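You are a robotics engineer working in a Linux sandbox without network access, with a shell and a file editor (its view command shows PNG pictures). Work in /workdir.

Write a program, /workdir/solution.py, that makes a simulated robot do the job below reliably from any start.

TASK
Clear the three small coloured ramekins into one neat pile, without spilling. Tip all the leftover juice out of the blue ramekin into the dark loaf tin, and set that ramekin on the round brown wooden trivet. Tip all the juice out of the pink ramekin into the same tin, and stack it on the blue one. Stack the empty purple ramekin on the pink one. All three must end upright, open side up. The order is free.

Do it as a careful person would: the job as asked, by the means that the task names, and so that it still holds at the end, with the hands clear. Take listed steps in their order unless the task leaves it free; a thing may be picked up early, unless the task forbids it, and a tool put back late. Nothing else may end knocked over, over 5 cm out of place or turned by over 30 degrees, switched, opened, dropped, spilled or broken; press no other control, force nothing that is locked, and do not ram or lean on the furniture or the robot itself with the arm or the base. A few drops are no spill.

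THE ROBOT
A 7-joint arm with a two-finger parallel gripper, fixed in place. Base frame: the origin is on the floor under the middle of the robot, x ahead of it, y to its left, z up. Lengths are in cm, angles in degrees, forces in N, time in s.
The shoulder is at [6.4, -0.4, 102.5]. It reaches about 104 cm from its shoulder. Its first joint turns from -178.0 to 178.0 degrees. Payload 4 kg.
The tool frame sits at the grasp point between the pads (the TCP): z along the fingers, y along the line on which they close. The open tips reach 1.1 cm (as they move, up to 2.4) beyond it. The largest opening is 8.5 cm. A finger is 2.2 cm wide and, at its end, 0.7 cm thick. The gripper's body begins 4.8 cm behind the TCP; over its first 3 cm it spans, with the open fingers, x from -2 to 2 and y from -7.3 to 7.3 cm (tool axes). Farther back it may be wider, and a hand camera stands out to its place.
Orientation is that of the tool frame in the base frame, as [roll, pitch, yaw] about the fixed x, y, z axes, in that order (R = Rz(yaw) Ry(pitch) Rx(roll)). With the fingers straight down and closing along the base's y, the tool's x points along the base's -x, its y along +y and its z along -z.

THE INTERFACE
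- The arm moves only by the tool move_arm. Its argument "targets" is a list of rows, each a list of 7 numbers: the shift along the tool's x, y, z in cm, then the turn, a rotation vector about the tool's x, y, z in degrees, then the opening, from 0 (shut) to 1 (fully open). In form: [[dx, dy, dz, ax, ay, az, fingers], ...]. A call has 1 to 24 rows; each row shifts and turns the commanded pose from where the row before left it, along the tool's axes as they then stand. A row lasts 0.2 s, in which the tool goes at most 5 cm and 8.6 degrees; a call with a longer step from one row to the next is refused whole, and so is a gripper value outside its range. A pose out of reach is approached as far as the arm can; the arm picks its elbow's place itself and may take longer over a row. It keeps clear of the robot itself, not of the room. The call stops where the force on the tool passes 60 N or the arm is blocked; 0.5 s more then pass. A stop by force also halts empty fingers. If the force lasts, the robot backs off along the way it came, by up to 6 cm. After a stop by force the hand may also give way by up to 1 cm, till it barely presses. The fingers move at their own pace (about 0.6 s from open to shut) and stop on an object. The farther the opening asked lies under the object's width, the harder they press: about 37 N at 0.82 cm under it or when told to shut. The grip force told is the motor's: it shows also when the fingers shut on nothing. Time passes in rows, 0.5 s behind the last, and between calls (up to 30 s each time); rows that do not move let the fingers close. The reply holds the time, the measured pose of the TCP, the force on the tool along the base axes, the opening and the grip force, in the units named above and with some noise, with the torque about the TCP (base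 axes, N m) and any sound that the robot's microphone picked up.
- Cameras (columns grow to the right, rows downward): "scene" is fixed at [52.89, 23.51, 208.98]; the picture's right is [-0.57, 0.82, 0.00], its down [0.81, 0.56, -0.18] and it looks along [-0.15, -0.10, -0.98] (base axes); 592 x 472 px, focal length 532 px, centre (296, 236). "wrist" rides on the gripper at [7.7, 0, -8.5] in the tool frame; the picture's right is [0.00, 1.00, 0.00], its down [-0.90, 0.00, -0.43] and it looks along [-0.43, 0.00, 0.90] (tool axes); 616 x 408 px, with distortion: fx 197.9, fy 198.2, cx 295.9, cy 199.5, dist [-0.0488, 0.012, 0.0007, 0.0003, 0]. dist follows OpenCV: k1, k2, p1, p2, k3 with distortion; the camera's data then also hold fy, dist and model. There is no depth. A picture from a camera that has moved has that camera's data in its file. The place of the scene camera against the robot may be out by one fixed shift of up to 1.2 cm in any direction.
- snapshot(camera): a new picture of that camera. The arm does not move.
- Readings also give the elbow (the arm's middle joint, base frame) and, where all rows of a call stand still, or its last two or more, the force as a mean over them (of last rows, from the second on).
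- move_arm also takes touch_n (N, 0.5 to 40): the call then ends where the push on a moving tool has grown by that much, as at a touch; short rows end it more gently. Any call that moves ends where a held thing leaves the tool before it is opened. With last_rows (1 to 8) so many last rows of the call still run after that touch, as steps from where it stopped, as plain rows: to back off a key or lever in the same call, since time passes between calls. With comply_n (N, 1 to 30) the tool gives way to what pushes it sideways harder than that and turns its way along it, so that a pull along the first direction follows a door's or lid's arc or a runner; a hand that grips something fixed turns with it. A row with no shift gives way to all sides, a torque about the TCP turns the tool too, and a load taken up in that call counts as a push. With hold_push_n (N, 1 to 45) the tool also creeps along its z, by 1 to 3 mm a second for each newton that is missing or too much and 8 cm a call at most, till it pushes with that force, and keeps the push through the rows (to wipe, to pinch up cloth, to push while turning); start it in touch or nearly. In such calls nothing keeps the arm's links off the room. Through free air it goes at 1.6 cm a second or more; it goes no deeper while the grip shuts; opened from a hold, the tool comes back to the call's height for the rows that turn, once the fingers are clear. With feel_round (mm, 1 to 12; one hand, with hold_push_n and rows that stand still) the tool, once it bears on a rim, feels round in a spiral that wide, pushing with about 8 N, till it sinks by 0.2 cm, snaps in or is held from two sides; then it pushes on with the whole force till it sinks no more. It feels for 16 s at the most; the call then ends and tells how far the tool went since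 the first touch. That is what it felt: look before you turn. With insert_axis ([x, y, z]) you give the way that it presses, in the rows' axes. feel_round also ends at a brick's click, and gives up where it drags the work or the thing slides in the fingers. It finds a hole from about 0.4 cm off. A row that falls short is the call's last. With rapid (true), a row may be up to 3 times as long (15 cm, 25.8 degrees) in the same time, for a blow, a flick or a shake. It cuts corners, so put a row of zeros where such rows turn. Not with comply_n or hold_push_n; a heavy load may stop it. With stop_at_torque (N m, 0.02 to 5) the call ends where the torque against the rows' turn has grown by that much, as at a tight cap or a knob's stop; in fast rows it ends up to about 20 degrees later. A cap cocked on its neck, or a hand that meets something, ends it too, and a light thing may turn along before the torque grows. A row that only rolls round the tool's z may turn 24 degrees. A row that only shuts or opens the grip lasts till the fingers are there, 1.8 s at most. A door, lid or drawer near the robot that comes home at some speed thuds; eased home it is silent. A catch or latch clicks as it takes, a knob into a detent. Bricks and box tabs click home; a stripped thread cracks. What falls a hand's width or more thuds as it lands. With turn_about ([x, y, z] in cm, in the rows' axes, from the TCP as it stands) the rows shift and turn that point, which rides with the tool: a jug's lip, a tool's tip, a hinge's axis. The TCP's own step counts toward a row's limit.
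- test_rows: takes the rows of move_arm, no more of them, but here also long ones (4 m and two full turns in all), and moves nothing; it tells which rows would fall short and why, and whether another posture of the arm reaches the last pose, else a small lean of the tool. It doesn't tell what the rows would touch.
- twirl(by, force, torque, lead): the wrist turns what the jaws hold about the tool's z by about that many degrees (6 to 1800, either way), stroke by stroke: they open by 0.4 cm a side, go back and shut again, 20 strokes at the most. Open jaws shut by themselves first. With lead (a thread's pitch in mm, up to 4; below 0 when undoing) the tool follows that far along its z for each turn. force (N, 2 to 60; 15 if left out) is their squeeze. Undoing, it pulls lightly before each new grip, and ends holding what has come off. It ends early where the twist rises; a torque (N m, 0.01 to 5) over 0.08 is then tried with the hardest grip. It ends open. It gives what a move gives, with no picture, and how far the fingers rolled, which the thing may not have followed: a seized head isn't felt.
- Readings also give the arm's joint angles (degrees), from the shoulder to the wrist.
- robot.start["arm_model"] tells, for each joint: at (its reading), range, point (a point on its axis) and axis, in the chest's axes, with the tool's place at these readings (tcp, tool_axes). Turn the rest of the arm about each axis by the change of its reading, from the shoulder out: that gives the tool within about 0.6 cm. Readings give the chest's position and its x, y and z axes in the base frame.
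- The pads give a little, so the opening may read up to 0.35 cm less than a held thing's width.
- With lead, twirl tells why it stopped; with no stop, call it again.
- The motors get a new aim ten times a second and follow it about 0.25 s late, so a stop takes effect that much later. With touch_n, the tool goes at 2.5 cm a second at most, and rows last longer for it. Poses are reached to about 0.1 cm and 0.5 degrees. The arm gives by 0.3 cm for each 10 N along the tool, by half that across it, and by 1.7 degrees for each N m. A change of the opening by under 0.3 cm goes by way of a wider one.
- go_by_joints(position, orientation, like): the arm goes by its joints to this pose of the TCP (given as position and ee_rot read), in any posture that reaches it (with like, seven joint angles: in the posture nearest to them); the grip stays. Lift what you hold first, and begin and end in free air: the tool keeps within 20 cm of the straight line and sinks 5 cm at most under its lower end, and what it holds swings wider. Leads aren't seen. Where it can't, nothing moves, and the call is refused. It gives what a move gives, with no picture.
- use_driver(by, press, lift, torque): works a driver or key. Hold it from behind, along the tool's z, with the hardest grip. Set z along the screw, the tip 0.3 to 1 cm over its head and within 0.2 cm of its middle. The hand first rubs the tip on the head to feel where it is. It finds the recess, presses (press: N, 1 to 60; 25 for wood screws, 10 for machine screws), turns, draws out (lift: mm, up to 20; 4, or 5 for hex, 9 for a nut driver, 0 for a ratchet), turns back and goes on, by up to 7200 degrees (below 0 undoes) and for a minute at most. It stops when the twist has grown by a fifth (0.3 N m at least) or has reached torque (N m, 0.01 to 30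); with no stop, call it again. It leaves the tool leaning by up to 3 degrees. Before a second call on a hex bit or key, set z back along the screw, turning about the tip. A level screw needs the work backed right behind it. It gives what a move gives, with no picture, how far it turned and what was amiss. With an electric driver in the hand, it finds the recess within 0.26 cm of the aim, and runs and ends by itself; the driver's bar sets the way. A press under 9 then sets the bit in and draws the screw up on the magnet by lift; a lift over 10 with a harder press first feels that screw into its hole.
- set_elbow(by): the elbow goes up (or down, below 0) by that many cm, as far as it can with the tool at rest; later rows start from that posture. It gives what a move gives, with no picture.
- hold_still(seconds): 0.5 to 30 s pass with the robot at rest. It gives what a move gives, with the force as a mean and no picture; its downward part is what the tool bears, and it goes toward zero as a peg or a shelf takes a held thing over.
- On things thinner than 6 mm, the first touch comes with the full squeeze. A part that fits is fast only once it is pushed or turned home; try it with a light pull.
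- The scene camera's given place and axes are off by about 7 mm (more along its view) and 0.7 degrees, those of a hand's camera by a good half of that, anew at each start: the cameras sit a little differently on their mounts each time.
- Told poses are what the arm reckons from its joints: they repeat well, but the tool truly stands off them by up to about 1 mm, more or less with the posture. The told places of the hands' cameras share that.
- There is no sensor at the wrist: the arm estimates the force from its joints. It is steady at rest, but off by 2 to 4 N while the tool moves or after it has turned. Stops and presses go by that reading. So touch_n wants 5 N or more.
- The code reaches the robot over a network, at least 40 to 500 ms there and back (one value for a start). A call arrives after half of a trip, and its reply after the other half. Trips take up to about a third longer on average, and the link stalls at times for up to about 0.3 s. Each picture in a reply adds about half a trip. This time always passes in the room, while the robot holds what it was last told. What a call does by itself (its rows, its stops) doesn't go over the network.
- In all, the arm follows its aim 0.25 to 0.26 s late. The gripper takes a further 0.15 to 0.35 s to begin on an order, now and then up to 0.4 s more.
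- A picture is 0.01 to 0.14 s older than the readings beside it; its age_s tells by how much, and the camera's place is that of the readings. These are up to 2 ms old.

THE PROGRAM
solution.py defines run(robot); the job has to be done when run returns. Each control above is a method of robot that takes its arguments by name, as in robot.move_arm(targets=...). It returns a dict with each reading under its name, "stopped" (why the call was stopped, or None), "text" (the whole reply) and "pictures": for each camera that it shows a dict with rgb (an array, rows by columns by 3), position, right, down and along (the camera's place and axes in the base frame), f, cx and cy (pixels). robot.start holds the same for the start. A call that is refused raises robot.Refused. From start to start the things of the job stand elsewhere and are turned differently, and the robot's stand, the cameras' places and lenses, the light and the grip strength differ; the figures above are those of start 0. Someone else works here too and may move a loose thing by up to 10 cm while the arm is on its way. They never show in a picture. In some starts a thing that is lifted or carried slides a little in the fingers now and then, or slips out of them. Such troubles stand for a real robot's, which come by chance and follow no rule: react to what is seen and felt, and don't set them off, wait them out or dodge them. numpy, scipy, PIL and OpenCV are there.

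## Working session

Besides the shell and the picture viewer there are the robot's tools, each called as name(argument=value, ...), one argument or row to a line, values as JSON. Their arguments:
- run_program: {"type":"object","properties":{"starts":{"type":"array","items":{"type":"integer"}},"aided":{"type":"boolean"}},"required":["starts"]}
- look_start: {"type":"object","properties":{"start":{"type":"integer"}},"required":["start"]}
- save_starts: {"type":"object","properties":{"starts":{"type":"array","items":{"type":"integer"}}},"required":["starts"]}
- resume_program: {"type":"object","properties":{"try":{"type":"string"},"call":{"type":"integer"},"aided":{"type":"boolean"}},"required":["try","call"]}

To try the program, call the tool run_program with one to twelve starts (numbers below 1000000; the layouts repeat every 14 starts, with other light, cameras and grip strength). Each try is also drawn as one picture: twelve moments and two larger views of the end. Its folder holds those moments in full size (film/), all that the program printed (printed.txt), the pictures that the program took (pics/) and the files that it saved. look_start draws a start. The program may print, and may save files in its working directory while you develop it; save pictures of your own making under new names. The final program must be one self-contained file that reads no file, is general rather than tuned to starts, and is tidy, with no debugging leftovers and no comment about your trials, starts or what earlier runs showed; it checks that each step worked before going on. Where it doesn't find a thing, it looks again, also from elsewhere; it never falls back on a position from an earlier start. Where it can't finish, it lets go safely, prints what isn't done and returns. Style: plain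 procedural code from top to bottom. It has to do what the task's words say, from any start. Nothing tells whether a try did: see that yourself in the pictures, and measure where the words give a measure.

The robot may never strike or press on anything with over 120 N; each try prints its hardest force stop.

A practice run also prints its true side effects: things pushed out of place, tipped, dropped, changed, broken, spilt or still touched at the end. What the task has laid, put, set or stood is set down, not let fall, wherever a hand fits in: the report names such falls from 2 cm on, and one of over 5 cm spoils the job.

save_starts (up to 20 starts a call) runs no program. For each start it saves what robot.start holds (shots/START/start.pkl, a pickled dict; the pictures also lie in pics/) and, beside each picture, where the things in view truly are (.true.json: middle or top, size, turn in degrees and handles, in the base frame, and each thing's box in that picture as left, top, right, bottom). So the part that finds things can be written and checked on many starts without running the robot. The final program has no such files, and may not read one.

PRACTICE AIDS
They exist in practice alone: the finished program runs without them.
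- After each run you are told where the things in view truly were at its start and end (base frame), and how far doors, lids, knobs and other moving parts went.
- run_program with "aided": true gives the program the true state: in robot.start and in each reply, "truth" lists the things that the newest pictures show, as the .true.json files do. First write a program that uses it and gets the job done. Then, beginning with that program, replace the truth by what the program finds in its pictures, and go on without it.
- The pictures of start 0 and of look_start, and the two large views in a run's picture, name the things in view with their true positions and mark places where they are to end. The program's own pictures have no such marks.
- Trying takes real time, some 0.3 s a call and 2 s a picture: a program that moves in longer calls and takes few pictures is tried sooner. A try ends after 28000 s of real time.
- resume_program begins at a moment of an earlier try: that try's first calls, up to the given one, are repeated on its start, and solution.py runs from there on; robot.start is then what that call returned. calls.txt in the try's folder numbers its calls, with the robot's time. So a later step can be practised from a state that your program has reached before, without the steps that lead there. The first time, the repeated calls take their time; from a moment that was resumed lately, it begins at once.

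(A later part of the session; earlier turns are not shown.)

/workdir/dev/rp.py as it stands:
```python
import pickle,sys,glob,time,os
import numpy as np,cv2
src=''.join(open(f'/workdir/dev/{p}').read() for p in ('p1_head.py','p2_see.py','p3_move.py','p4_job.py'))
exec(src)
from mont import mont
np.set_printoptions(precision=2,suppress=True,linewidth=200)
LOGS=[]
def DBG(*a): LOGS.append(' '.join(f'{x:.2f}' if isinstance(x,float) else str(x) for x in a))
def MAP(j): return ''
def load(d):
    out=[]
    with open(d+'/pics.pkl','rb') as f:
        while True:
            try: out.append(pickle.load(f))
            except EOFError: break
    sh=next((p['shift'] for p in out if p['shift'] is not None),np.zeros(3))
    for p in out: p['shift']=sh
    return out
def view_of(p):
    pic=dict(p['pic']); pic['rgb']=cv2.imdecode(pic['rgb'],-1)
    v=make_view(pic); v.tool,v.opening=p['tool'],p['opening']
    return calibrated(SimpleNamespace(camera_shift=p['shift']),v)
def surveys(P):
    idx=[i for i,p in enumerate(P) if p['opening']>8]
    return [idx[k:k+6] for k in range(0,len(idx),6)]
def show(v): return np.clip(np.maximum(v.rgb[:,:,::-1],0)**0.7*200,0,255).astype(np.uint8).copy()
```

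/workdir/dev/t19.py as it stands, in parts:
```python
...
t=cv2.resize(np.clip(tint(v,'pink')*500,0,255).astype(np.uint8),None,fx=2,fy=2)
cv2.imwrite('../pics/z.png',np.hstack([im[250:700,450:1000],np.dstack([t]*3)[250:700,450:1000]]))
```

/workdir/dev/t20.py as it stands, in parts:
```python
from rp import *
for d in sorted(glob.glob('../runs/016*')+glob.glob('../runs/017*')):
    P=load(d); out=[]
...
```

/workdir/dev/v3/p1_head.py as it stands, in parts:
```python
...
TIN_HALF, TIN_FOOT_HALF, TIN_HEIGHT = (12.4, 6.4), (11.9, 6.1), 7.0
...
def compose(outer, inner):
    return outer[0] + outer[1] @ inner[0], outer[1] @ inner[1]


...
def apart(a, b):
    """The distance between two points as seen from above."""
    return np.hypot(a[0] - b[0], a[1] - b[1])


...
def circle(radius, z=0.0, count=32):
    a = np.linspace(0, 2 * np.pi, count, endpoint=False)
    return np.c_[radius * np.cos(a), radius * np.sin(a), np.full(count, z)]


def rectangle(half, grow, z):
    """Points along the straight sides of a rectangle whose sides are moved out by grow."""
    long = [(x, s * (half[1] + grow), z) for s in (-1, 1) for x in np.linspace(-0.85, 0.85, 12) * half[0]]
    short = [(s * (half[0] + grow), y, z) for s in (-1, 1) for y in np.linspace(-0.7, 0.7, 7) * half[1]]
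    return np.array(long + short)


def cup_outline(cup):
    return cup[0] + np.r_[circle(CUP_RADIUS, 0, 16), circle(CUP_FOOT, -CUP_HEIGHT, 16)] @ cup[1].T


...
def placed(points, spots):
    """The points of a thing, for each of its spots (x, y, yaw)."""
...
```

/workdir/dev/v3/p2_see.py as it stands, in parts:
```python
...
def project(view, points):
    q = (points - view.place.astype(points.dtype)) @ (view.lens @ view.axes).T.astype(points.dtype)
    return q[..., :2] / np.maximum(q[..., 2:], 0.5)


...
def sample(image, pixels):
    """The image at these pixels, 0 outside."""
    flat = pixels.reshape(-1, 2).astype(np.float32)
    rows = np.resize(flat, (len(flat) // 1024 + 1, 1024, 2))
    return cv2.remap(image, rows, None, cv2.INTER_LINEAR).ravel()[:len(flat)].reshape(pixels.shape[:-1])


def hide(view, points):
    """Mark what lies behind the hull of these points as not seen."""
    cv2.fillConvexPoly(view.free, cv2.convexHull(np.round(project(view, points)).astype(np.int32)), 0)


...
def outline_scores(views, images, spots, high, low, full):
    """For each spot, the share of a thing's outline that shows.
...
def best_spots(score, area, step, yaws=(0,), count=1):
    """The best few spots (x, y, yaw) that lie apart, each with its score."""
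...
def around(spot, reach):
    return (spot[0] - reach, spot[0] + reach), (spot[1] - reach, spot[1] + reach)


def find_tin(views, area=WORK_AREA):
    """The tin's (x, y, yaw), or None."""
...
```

```bash
cd /workdir; python3 dev/st.py 019 | cut -c1-420; for s in 210 221; do echo == $s; grep "^tin\|^PIC\|SETB" runs/019_start$s/log.txt | awk '/^PIC/{p=$2;next}{print p,$0}' | sed 's/  */ /g' | cut -c1-80 | sed -n 1,16p; done
```

```text
019_start210 el 126.0 |q| [ 93  57  39 113  89 109  67] q4min 22.0 q6min 55.0 tin 0.65 tv 0.74 |bl+1 L0 y68 c5.5 p0.8 |pi+1 L0 y8 c3.2 first-2.2 SB:ekin has slid in the fingers |pi+1 L0 y8 c3.4 p2.4 p2.4 p2.7 p2.6 SB:s not show under the ramekin route98 |pi+1 L0 y8 c3.4 p1.4 p1.5 p1.5 slide0.6/1 p2.2 SB:s not show under the ramekin route104 |pi+1 L0 y8 c3.3 p1.6 p1.6 p1.6 p1.9 SB:s not show under the ramekin route88 
019_start211 el 120.0 |q| [ 38  66  45 107  78  91  48] q4min 41.0 q6min 41.0 tin 0.77 tv 0.76 |bl+1 L6 y21 c4.2 p1.1 slide0.3/0 |pi+1 L12 y24 c3.7 p1.0 |pu+1 L18 y-16 c2.6
019_start212 el 125.0 |q| [ 58  58  42 102  77 101  55] q4min 31.0 q6min 49.0 tin 0.82 tv 0.75 |bl+1 L0 y33 c5.1 p0.7 slide0.8/1 foot[0.01, -0.12, 0.32] |pi+1 L0 y16 c6.6 slide0.6/0 p0.7 slide0.6/0 SB:ekin has slid in the fingers |pi+1 L0 y16 c6.0 |pu+1 L12 y-2 c3.6
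019_start213 el 131.0 |q| [ 46  47  32 124  90 100  74] q4min 37.0 q6min 55.0 tin 0.67 tv 0.74 |bl+1 L0 y58 c4.6 p1.0 p1.0 p0.9 p1.0 slide0.6/0 slide0.5/0 slide0.7/1 SB:ekin has slid in the fingers |bl+1 L0 y58 c4.7 p1.2 p1.2 p1.3 slide1.0/0 |pi+1 L0 y-10 c3.7 SB:n slipped out of the fingers |pi+1 L0 y-6 c3.8 p0.9 p0.9 p0.9 |pu+1 L0 y-27 c3.9
019_start214 el 117.0 |q| [ 38  71  50 123  66  99  41] q4min 35.0 q6min 26.0 tin 0.76 tv 0.72 |bl+1 L25 y-6 c1.1 p0.1 |pi+1 L25 y13 c1.5 p0.5 |pu+1 L6 y-9 c5.2
019_start215 el 126.0 |q| [ 49  56  39 101  82 104  56] q4min 36.0 q6min 59.0 tin 0.86 tv 0.75 |bl+1 L0 y18 c3.9 p1.5 |pi+1 L0 y5 c3.4 p0.8 |pu+1 L0 y19 c2.9 first-0.4
019_start216 el 130.0 |q| [ 41  50  31 115  89  94  66] q4min 34.0 q6min 49.0 tin 0.7 tv 0.77 |bl+1 L6 y-1 c2.5 p0.6 foot[0.05, -0.03, 0.36] |pi+1 L6 y21 c4.6 p0.5 foot[0.02, -0.04, 0.26] |pu+1 L18 y16 c2.4 SB:in is no longer where it was |pu+1 L18 y-7 c2.0
019_start217 el 132.0 |q| [ 40  45  24 127  88 104  78] q4min 36.0 q6min 58.0 tin 0.68 tv 0.72 |bl+1 L0 y76 c6.3 p0.8 |pi+1 L0 y-21 c3.5 p0.9 slide1.0/1 slide0.6/1 |pu+1 L0 y-46 c5.2 first-0.5
019_start218 el 128.0 |q| [ 41  53  36 115  89  99  69] q4min 40.0 q6min 53.0 tin 0.84 tv 0.72 |bl+1 L0 y11 c3.4 p1.0 slide0.7/0 |pi+1 L0 y-8 c3.8 p1.4 p1.0 |pu+1 L0 y15 c2.5
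019_start219 el 132.0 |q| [ 44  46  25 123  83 104  81] q4min 40.0 q6min 58.0 tin 0.76 tv 0.75 |bl+1 L6 y80 c6.9 p0.7 slide0.3/2 |pi+1 L0 y18 c3.5 p0.9 p0.8 p0.8 |pu+1 L0 y-26 c2.7
019_start221 el 130.0 |q| [ 56  50  41 106  91 104  85] q4min 37.0 q6min 59.0 tin 0.83 tv 0.74 |bl+1 L0 y86 c5.3 p0.7 |pi-1 L0 y-22 c4.2 first-0.7 p0.8 p0.7 p0.8 p0.7 SB:s not show under the ramekin |pi-1 L0 y-32 c4.1 first-0.8 p0.7 slide0.4/1 SB:ekin has slid in the fingers |pi-1 L0 y-32 c4.2 first-0.6 p0.7 p0.7 p0.7 slide0.5/0 p0.7 SB:s not show under the ramekin |pi+1 L0 y86 c5.4 p0.7 |pu+1 L0 y-9 c2.4 SB:in is no
019_start223 el 129.0 |q| [ 71  51  21 117  95 104  78] q4min 29.0 q6min 58.0 tin 0.82 tv 0.74 |bl+1 L0 y81 c10.6 p0.9 |pi-1 L0 y-1 c4.8 p0.7 |pu+1 L0 y-19 c5.0 SB:in is no longer where it was |pu+1 L0 y-16 c5.0
== 210
5 tin [44. 41. 30.] 0.77 [0.92 0.91 0.9 0.85]
9 tin [43.75 41.62 31. ] 0.88 [0.84 0.79 0.68 0.68]
10 tin [42.38 42. 29. ] 1.00 [1. 1. 1. 0.94]
21 tin [43.12 40.88 29. ] 0.71 [0.9 0.9 0.84 0.65]
24 SETBACK the pink ramekin has slid in the fingers
30 tin [43.25 41. 29. ] 0.71 [0.9 0.9 0.84 0.6 ]
34 tin [45.62 42.62 30. ] 0.90 [0.88 0.84 0.83 0.7 ]
35 tin [43.38 41.38 31. ] 0.97 [0.99 0.97 0.84 0.77]
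36 tin [45.62 42.62 30. ] 0.89 [0.91 0.87 0.85 0.71]
37 tin [43.12 41.25 30. ] 0.98 [0.99 0.96 0.9 0.86]
38 tin [45.62 42.62 29. ] 0.88 [0.9 0.84 0.82 0.7 ]
39 tin [43. 41.25 30. ] 0.98 [0.99 0.99 0.97 0.84]
40 tin [45.62 42.62 29. ] 0.88 [0.9 0.85 0.84 0.75]
41 tin [43.25 41.5 29. ] 0.98 [0.99 0.96 0.8 0.72]
41 SETBACK the tin does not show under the ramekin
47 tin [43.38 41. 29. ] 0.71 [0.9 0.9 0.8 0.59]
== 221
5 tin [ 48.75 30.25 172. ] 0.85 [1. 0.64 0.64 0.54]
9 tin [ 48.75 30.5 169. ] 0.96 [0.89 0.89 0.63 0.63]
10 tin [ 48.12 30.62 170. ] 0.91 [1. 0.99 0.85 0.84]
21 tin [ 48.75 30.25 172. ] 0.85 [1. 0.95 0.75 0.68]
25 tin [ 47.88 30.75 171. ] 1.00 [1. 1. 0.97 0.96]
26 tin [53.75 23.5 84. ] 0.93 [1. 0.96 0.92 0.91]
27 tin [ 47.75 30.38 171. ] 1.00 [1. 1. 0.97 0.97]
28 tin [53.38 23.38 83. ] 0.94 [1. 0.97 0.93 0.91]
29 tin [ 47.75 30.38 171. ] 1.00 [1. 1. 1. 0.97]
30 tin [53.5 23.38 82. ] 0.94 [1. 0.96 0.93 0.91]
31 tin [ 47.75 30.38 171. ] 1.00 [1. 1. 1. 0.97]
32 tin [52.88 23.12 80. ] 0.94 [1. 0.96 0.92 0.91]
32 SETBACK the tin does not show under the ramekin
38 tin [ 48.75 30.25 172. ] 0.84 [1. 0.95 0.75 0.68]
42 tin [ 47.88 30.5 172. ] 1.00 [1. 1. 0.99 0.96]
43 tin [53.62 23.62 84. ] 0.94 [1. 0.96 0.94 0.92]
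```

```bash
cd /workdir/dev; cat > t21.py <<'E'
from rp import *
ims=[]
for a in sys.argv[1:]:
    s,idx=a.split(':'); P=load('../runs/'+s)
    for i in map(int,idx.split(',')):
        p=P[i]; v=view_of(p)
        if p['hold'] is not None: hide(v,cup_outline(compose(v.tool,p['hold'])))
        im=show(v); t=find_tin([v],around(v.tool[0],18))
        cs,_=cv2.findContours((v.free<0.5).astype(np.uint8),cv2.RETR_LIST,cv2.CHAIN_APPROX_NONE); cv2.drawContours(im,cs,-1,(0,255,0),1)
        if t is not None:
            for q in project(v,placed(rectangle(TIN_HALF,0,98),t)[0]): cv2.circle(im,tuple(int(x) for x in q),3,(0,0,255),-1)
        cv2.putText(im,f'{s[-3:]}:{i}',(5,25),0,0.9,(0,0,255),2); ims.append(cv2.resize(im,None,fx=.8,fy=.8,interpolation=cv2.INTER_AREA))
while len(ims)%3: ims.append(ims[0]*0)
cv2.imwrite('../pics/z.png',np.vstack([np.hstack(ims[k:k+3]) for k in range(0,len(ims),3)]))
E
python3 t21.py 019_start210:34,35 019_start221:25,26 019_start213:9,10; grep "^tin\|^PIC\|SETB" ../runs/019_start21[389]/log.txt -h | awk '/^PIC/{p=$2;next}{print p,$0}' | sed 's/  */ /g' | cut -d'[' -f1,2 | tr '\n' ';'
```

```text
5 tin [ 43.25 28.12 145. ] 0.73 ;9 tin [ 43.62 29. 145. ] 0.96 ;10 tin [45.62 21.88 52. ] 0.86 ;11 tin [ 43.62 28.88 145. ] 0.96 ;12 tin [46. 22.12 57. ] 0.84 ;13 tin [ 43.62 28.88 145. ] 0.96 ;14 tin [ 42.62 28.75 147. ] 0.84 ;16 tin [ 43.62 28.88 145. ] 0.95 ;17 tin [ 43.12 28.62 145. ] 0.83 ;19 tin [ 43.62 28.88 145. ] 0.95 ;19 SETBACK the blue ramekin has slid in the fingers;25 tin [ 42.62 27.62 139. ] 0.68 ;29 tin [ 43.62 29. 145. ] 0.95 ;30 tin [45.62 22. 53. ] 0.88 ;31 tin [ 43.62 28.88 145. ] 0.94 ;32 tin [45.5 22.38 53. ] 0.85 ;33 tin [ 43.62 28.88 145. ] 0.94 ;34 tin [ 42.75 28.62 147. ] 0.84 ;45 tin [ 42.62 27.62 140. ] 0.67 ;47 SETBACK the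 pink ramekin slipped out of the fingers;53 tin [ 43.25 28.12 146. ] 0.71 ;57 tin [ 43.62 29. 146. ] 0.94 ;58 tin [45.5 22.12 53. ] 0.86 ;59 tin [ 43.62 28.88 145. ] 0.94 ;60 tin [46. 22. 56.] 0.84 ;61 tin [ 43.62 28.88 145. ] 0.94 ;62 tin [ 42.62 28.88 146. ] 0.84 ;73 tin [ 43.12 28.25 146. ] 0.69 ;86 tin [ 42.88 27.88 141. ] 0.68 ;5 tin [49.75 27.5 13. ] 0.85 ;9 tin [50.62 26.88 17. ] 0.88 ;10 tin [49.62 27.12 13. ] 1.00 ;21 tin [49.62 27.75 13. ] 0.85 ;25 tin [52.75 27.25 14. ] 0.96 ;26 tin [49.75 27.25 13. ] 1.00 ;27 tin [50.5 26.75 13. ] 0.92 ;28 tin [50. 26.75 13. ] 1.00 ;39 tin [49.75 27. 14. ] 0.84 ;52 tin [49.75 27. 14. ] 0.84 ;5 tin [43.62 24.62 28. ] 0.78 ;9 tin [42.5 23.5 30. ] 0.94 ;10 tin [43.25 25. 24. ] 1.00 ;21 tin [43.75 24.5 27. ] 0.77 ;25 tin [41.25 23. 27. ] 0.91 ;26 tin [43.25 24.88 23. ] 1.00 ;27 tin [46.62 25.75 27. ] 0.98 ;28 tin [44.25 24.88 30. ] 0.96 ;29 tin [43.88 24.38 27. ] 0.97 ;30 tin [43.38 25.12 25. ] 1.00 ;41 tin [43.75 24.5 27. ] 0.76 ;54 tin [44.25 24.75 27. ] 0.77 ;
```

View /workdir/pics/z.png

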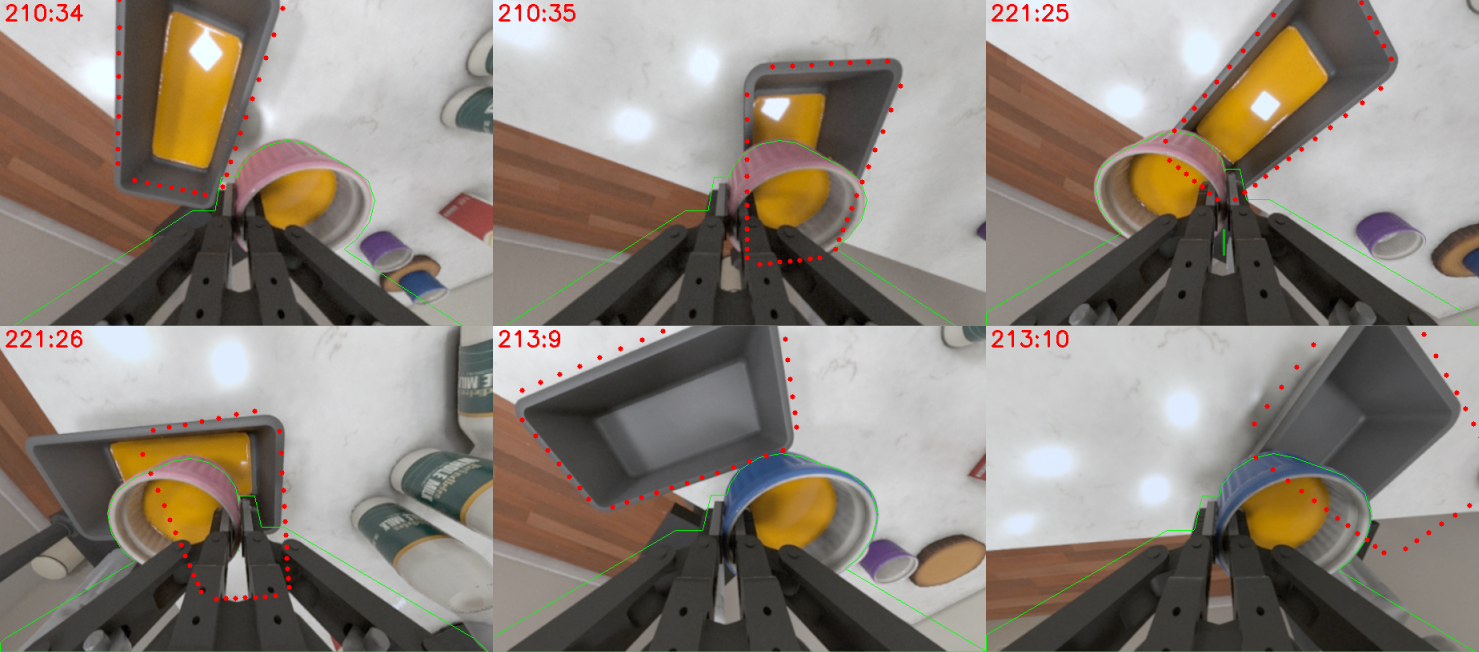

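```bash
cd /workdir/dev; cat > t22.py <<'E'
from rp import *
import json, multiprocessing as mp
def truth(s):
    t=next(t for t in json.load(open(f'../shots/{s%14}/pics/000_scene.true.json'))['things'] if t['name']=='loaf tin')
    return np.array([*t['centre'][:2],t['yaw']])
def collect(d):
    s=int(d.split('start')[1]); T=truth(s); out=[]
    L=open(d+'/log.txt').read().splitlines(); idx=[]; cur=None
    for l in L:
        if l.startswith('PIC'): cur=int(l.split()[1])
        if l.startswith('tin'): idx.append(cur)
    P=load(d); seen=[]
    for i in idx:
        p=P[i]
        if p['hold'] is None: continue
        key=(p['colour'],*np.round(p['tool'][0][:2]/2))
        if key in seen: continue
        seen.append(key); out.append((d[-10:],i,T,p))
    return out
if __name__=='__main__':
    A=sum((collect(d) for d in sorted(glob.glob('../runs/016*')+glob.glob('../runs/018*')+glob.glob('../runs/019*'))),[])
    pickle.dump(A,open('tinpics.pkl','wb')); print(len(A))
E
python3 t22.py; cat > t23.py <<'E'
from rp import *
import multiprocessing as mp
A=pickle.load(open('tinpics.pkl','rb'))
def tin_image(view,mode):
    r=view.rgb
    if mode==0: return np.minimum(r[...,0],3*r[...,2])
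    # woodness lifts the counter's wooden edge
    wood=(view.redness>0.15)&(view.redness-view.blueness<0.75)
    return np.where(wood,np.maximum(r[...,0],0.8),np.minimum(r[...,0],3*r[...,2])).astype(np.float32)
def one(a):
    name,i,T,p=a; v=view_of(p); hide(v,cup_outline(compose(v.tool,p['hold'])))
    res=[]
    for mode in (0,1):
        im=[tin_image(v,mode)]
        def scorer(gap):
            o,n=([rectangle(TIN_HALF,g,98),rectangle(TIN_FOOT_HALF,g,91)] for g in (gap,-gap))
            return lambda s: outline_scores([v],im,s,o,n,0.22+0.12*gap)
        loc=lambda c: best_spots(scorer(0.5),around(c,1.2),0.4,c[2]+np.arange(-3,4,3))[0]
        rough=best_spots(scorer(2.0),around(T,13),2.0,np.arange(0,180,10),4)
        ws,wsc=max((best_spots(scorer(0.5),around(s,2),0.5,s[2]+np.arange(-9,10,3))[0] for s,_ in rough),key=lambda x:x[1])
        ls,lsc=loc(T+(0.5,-0.6,2))
        far=[max(loc(T+(r*np.cos(a),r*np.sin(a),0))[1] for a in np.radians(T[2]+np.arange(0,360,45))) for r in (4,7,10)]
        res.append([apart(ws,T),wsc,apart(ls,T),lsc,*far])
    return name,i,apart(v.tool[0],T),np.array(res)
with mp.Pool(2) as pool: R=pool.map(one,A)
for m in (0,1):
    M=np.array([r[3][m] for r in R]); print('mode',m,'wide wrong>2:',(M[:,0]>2).sum(),'of',len(M),'local err max',M[:,2].max(),'local score min',np.sort(M[:,3])[:6],'deficit',np.sort(M[:,1]-M[:,3])[-6:])
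    for k,r in enumerate((4,7,10)): print('  moved',r,'score pct',np.percentile(M[:,4+k],[50,90,100]),'deficit vs true',np.percentile(M[:,3]-M[:,4+k],[0,5,10,25,50]))
for r in R:
    if r[3][:,0].max()>2 or r[3][0,3]<0.8: print(r[0],r[1],'%.0f'%r[2],r[3][0],r[3][1][:4])
E
time python3 t23.py
```

```text
105
mode 0 wide wrong>2: 11 of 105 local err max 1.6401219466856758 local score min [0.69 0.78 0.79 0.8  0.83 0.84] deficit [0.03 0.04 0.05 0.11 0.11 0.19]
  moved 4 score pct [0.79 0.95 1.  ] deficit vs true [-0.2  -0.03  0.    0.07  0.14]
  moved 7 score pct [0.74 0.9  0.97] deficit vs true [-0.1   0.03  0.06  0.12  0.2 ]
  moved 10 score pct [0.68 0.85 0.98] deficit vs true [0.01 0.09 0.11 0.17 0.25]
mode 1 wide wrong>2: 7 of 105 local err max 1.562049935181333 local score min [0.72 0.75 0.8  0.83 0.84 0.86] deficit [0.03 0.03 0.04 0.05 0.06 0.17]
  moved 4 score pct [0.8  0.94 1.  ] deficit vs true [-0.15 -0.02  0.    0.06  0.14]
  moved 7 score pct [0.74 0.88 0.96] deficit vs true [-0.1   0.04  0.07  0.14  0.21]
  moved 10 score pct [0.68 0.84 0.98] deficit vs true [0.02 0.09 0.11 0.17 0.27]
16_start51 27 6 [0.64 0.93 0.76 0.93 0.92 0.86 0.73] [2.61 0.94 1.17 0.9 ]
18_start49 44 16 [4.58 0.8  0.91 0.69 0.78 0.79 0.31] [3.63 0.75 0.8  0.72]
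18_start49 47 8 [8.78 0.76 0.5  0.94 0.8  0.72 0.77] [10.48  0.75  0.51  0.93]
9_start210 34 7 [2.77 0.89 0.91 0.78 0.89 0.79 0.6 ] [0.28 0.88 0.22 0.86]
9_start210 36 7 [2.77 0.88 0.76 0.86 0.89 0.75 0.75] [0.45 0.89 0.32 0.9 ]
9_start212 9 8 [3.16 0.96 1.14 0.93 0.96 0.64 0.6 ] [0.18 1.   0.36 1.  ]
9_start213 10 9 [7.43 0.86 0.28 0.83 0.6  0.55 0.54] [7.43 0.86 0.28 0.83]
9_start213 58 9 [7.27 0.86 0.54 0.84 0.74 0.53 0.53] [7.27 0.86 0.54 0.84]
9_start219 25 7 [3.3  0.91 0.85 0.85 0.96 0.83 0.73] [3.54 0.92 0.92 0.86]
9_start219 27 9 [2.85 0.98 1.2  0.79 0.98 0.84 0.78] [2.81 0.92 0.9  0.75]
9_start221 26 8 [8.93 0.93 0.41 0.9  0.81 0.72 0.72] [0.52 1.   0.51 1.  ]
9_start221 57 8 [8.9  0.93 1.   0.89 0.77 0.62 0.64] [1.4  0.97 0.54 1.  ]
real	1m14.459s
user	2m13.924s
sys	0m2.293s
```

```bash
cd /workdir/dev; cat > t24.py <<'E'
from rp import *
import multiprocessing as mp
A=pickle.load(open('tinpics.pkl','rb'))
def parts(view,image,spots,high,low,full):
    pixels=[project(view,placed(e,spots)) for e in high+low]
    values=[sample(image,e) for e in pixels]; free=np.min([sample(view.free,e) for e in pixels],0)
    step=np.max(values[:len(high)],0)-np.max(values[len(high):],0)
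    return (np.clip(step/full,-0.3,1)*free).mean(1), free.mean(1)
def tin_image(view,mode):
    r=view.rgb; base=np.minimum(r[...,0],3*r[...,2])
    if mode==0: return base
    wood=(view.redness>0.15)&(view.redness-view.blueness<0.75)
    return np.where(wood,np.maximum(r[...,0],0.8),base).astype(np.float32)
VAR=[(0,0.3),(0,0.5),(1,0.3),(1,0.5)]
def one(a):
    name,i,T,p=a; v=view_of(p); hide(v,cup_outline(compose(v.tool,p['hold'])))
    res=[]
    for mode,lam in VAR:
        im=tin_image(v,mode)
        def ms(gap,s):
            o,n=([rectangle(TIN_HALF,g,98),rectangle(TIN_FOOT_HALF,g,91)] for g in (gap,-gap))
            return parts(v,im,s,o,n,0.22+0.12*gap)
        def scorer(gap):
            def f(s):
                m,n=ms(gap,s); return m-lam*n
            return f
        loc=lambda c: best_spots(scorer(0.5),around(c,1.2),0.4,c[2]+np.arange(-3,4,3))[0]
        rough=best_spots(scorer(2.0),around(T,13),2.0,np.arange(0,180,10),4)
        ws,wsc=max((best_spots(scorer(0.5),around(s,2),0.5,s[2]+np.arange(-9,10,3))[0] for s,_ in rough),key=lambda x:x[1])
        ls,lsc=loc(T+(0.5,-0.6,2))
        far=[max(loc(T+(r*np.cos(a),r*np.sin(a),0))[1] for a in np.radians(T[2]+np.arange(0,360,45)))/max(wsc,lsc) for r in (4,7,10)]
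        m,n=ms(0.5,ws[None])
        res.append([apart(ws,T),wsc,m[0]/n[0],n[0],lsc/wsc,*far])
    return name,i,p['tool'][0][2]-(p['hold'][0][2])*0,np.array(res)
with mp.Pool(2) as pool: R=pool.map(one,A)
for m,var in enumerate(VAR):
    M=np.array([r[3][m] for r in R]); print(var,'wide err',np.sort(M[:,0])[-8:],'ev min',M[:,1].min().round(2),'share min',M[:,2].min().round(2),'seen min',M[:,3].min().round(2),'local/wide',np.sort(M[:,4])[:5])
    print('   moved 4/7/10 ratio p50,p90,max',*[np.percentile(M[:,5+k],[50,90,100]) for k in range(3)])
for r in R:
    if r[3][2:,0].max()>1.8: print(r[0],r[1],'%.0f'%r[2],r[3][:,0],r[3][3])
E
time python3 t24.py
```

```text
(0, 0.3) wide err [2.85 2.85 2.93 3.04 6.17 7.43 7.92 8.7 ] ev min 0.17 share min 0.75 seen min 0.31 local/wide [0.7  0.75 0.79 0.85 0.85]
   moved 4/7/10 ratio p50,p90,max [0.67 1.   1.05] [0.6  0.89 1.03] [0.53 0.71 0.81]
(0, 0.5) wide err [2.85 2.85 2.85 2.93 4.09 4.67 4.86 7.43] ev min 0.11 share min 0.78 seen min 0.3 local/wide [0.61 0.63 0.73 0.75 0.8 ]
   moved 4/7/10 ratio p50,p90,max [0.58 1.   1.03] [0.51 0.82 0.93] [0.35 0.66 0.77]
(1, 0.3) wide err [ 2.97  3.04  3.54  6.29  6.38  7.43  7.92 10.48] ev min 0.17 share min 0.75 seen min 0.31 local/wide [0.76 0.76 0.87 0.9  0.9 ]
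   moved 4/7/10 ratio p50,p90,max [0.66 0.98 1.11] [0.59 0.89 1.03] [0.5  0.7  0.81]
(1, 0.5) wide err [2.61 2.66 2.77 2.81 2.92 2.97 3.54 7.43] ev min 0.13 share min 0.75 seen min 0.34 local/wide [0.63 0.72 0.84 0.86 0.89]
   moved 4/7/10 ratio p50,p90,max [0.6  0.95 1.14] [0.48 0.83 0.99] [0.35 0.66 0.77]
6_start113 25 107 [2.8  2.8  2.65 0.62] [0.62 0.27 1.   0.53 0.99 1.13 0.8  0.37]
16_start51 25 108 [2.93 2.93 2.81 2.77] [2.77 0.22 0.9  0.55 0.84 1.03 0.91 0.42]
16_start51 27 107 [3.04 0.64 3.04 2.61] [2.61 0.21 0.94 0.47 0.91 1.   0.99 0.49]
8_start116 36 104 [7.92 0.52 7.92 0.52] [0.52 0.18 1.   0.35 1.02 0.28 0.93 0.12]
8_start116 53 104 [0.64 0.88 6.38 0.88] [0.88 0.18 0.97 0.39 1.04 0.79 0.86 0.35]
18_start49 44 107 [2.8  4.09 2.3  2.3 ] [2.3  0.13 0.75 0.53 0.72 0.96 0.84 0.2 ]
18_start49 47 103 [ 8.7   4.86 10.48  0.52] [0.52 0.16 0.93 0.37 1.02 0.81 0.67 0.7 ]
9_start210 94 108 [0.8  0.8  2.66 2.66] [2.66 0.26 1.   0.53 0.95 1.   0.88 0.47]
9_start211 25 108 [0.53 0.52 2.58 2.55] [2.55 0.26 0.96 0.58 0.97 1.   0.82 0.48]
9_start213 10 103 [7.43 7.43 7.43 7.43] [7.43 0.13 0.86 0.37 0.91 0.47 0.45 0.44]
9_start214 26 104 [6.17 0.12 6.29 0.  ] [0.   0.19 0.98 0.39 1.01 0.76 0.89 0.36]
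9_start215 25 107 [2.85 2.85 2.92 2.92] [2.92 0.23 0.92 0.55 0.94 1.   0.9  0.75]
9_start219 25 107 [2.85 2.85 3.54 3.54] [3.54 0.21 0.92 0.5  0.86 1.03 0.87 0.67]
9_start219 27 107 [2.85 2.85 2.81 2.81] [2.81 0.23 0.92 0.55 0.63 0.96 0.77 0.58]
9_start219 29 107 [2.73 2.73 2.97 2.97] [2.97 0.24 0.93 0.55 0.99 1.   0.89 0.58]
real	2m23.673s
user	4m25.251s
sys	0m1.351s
```

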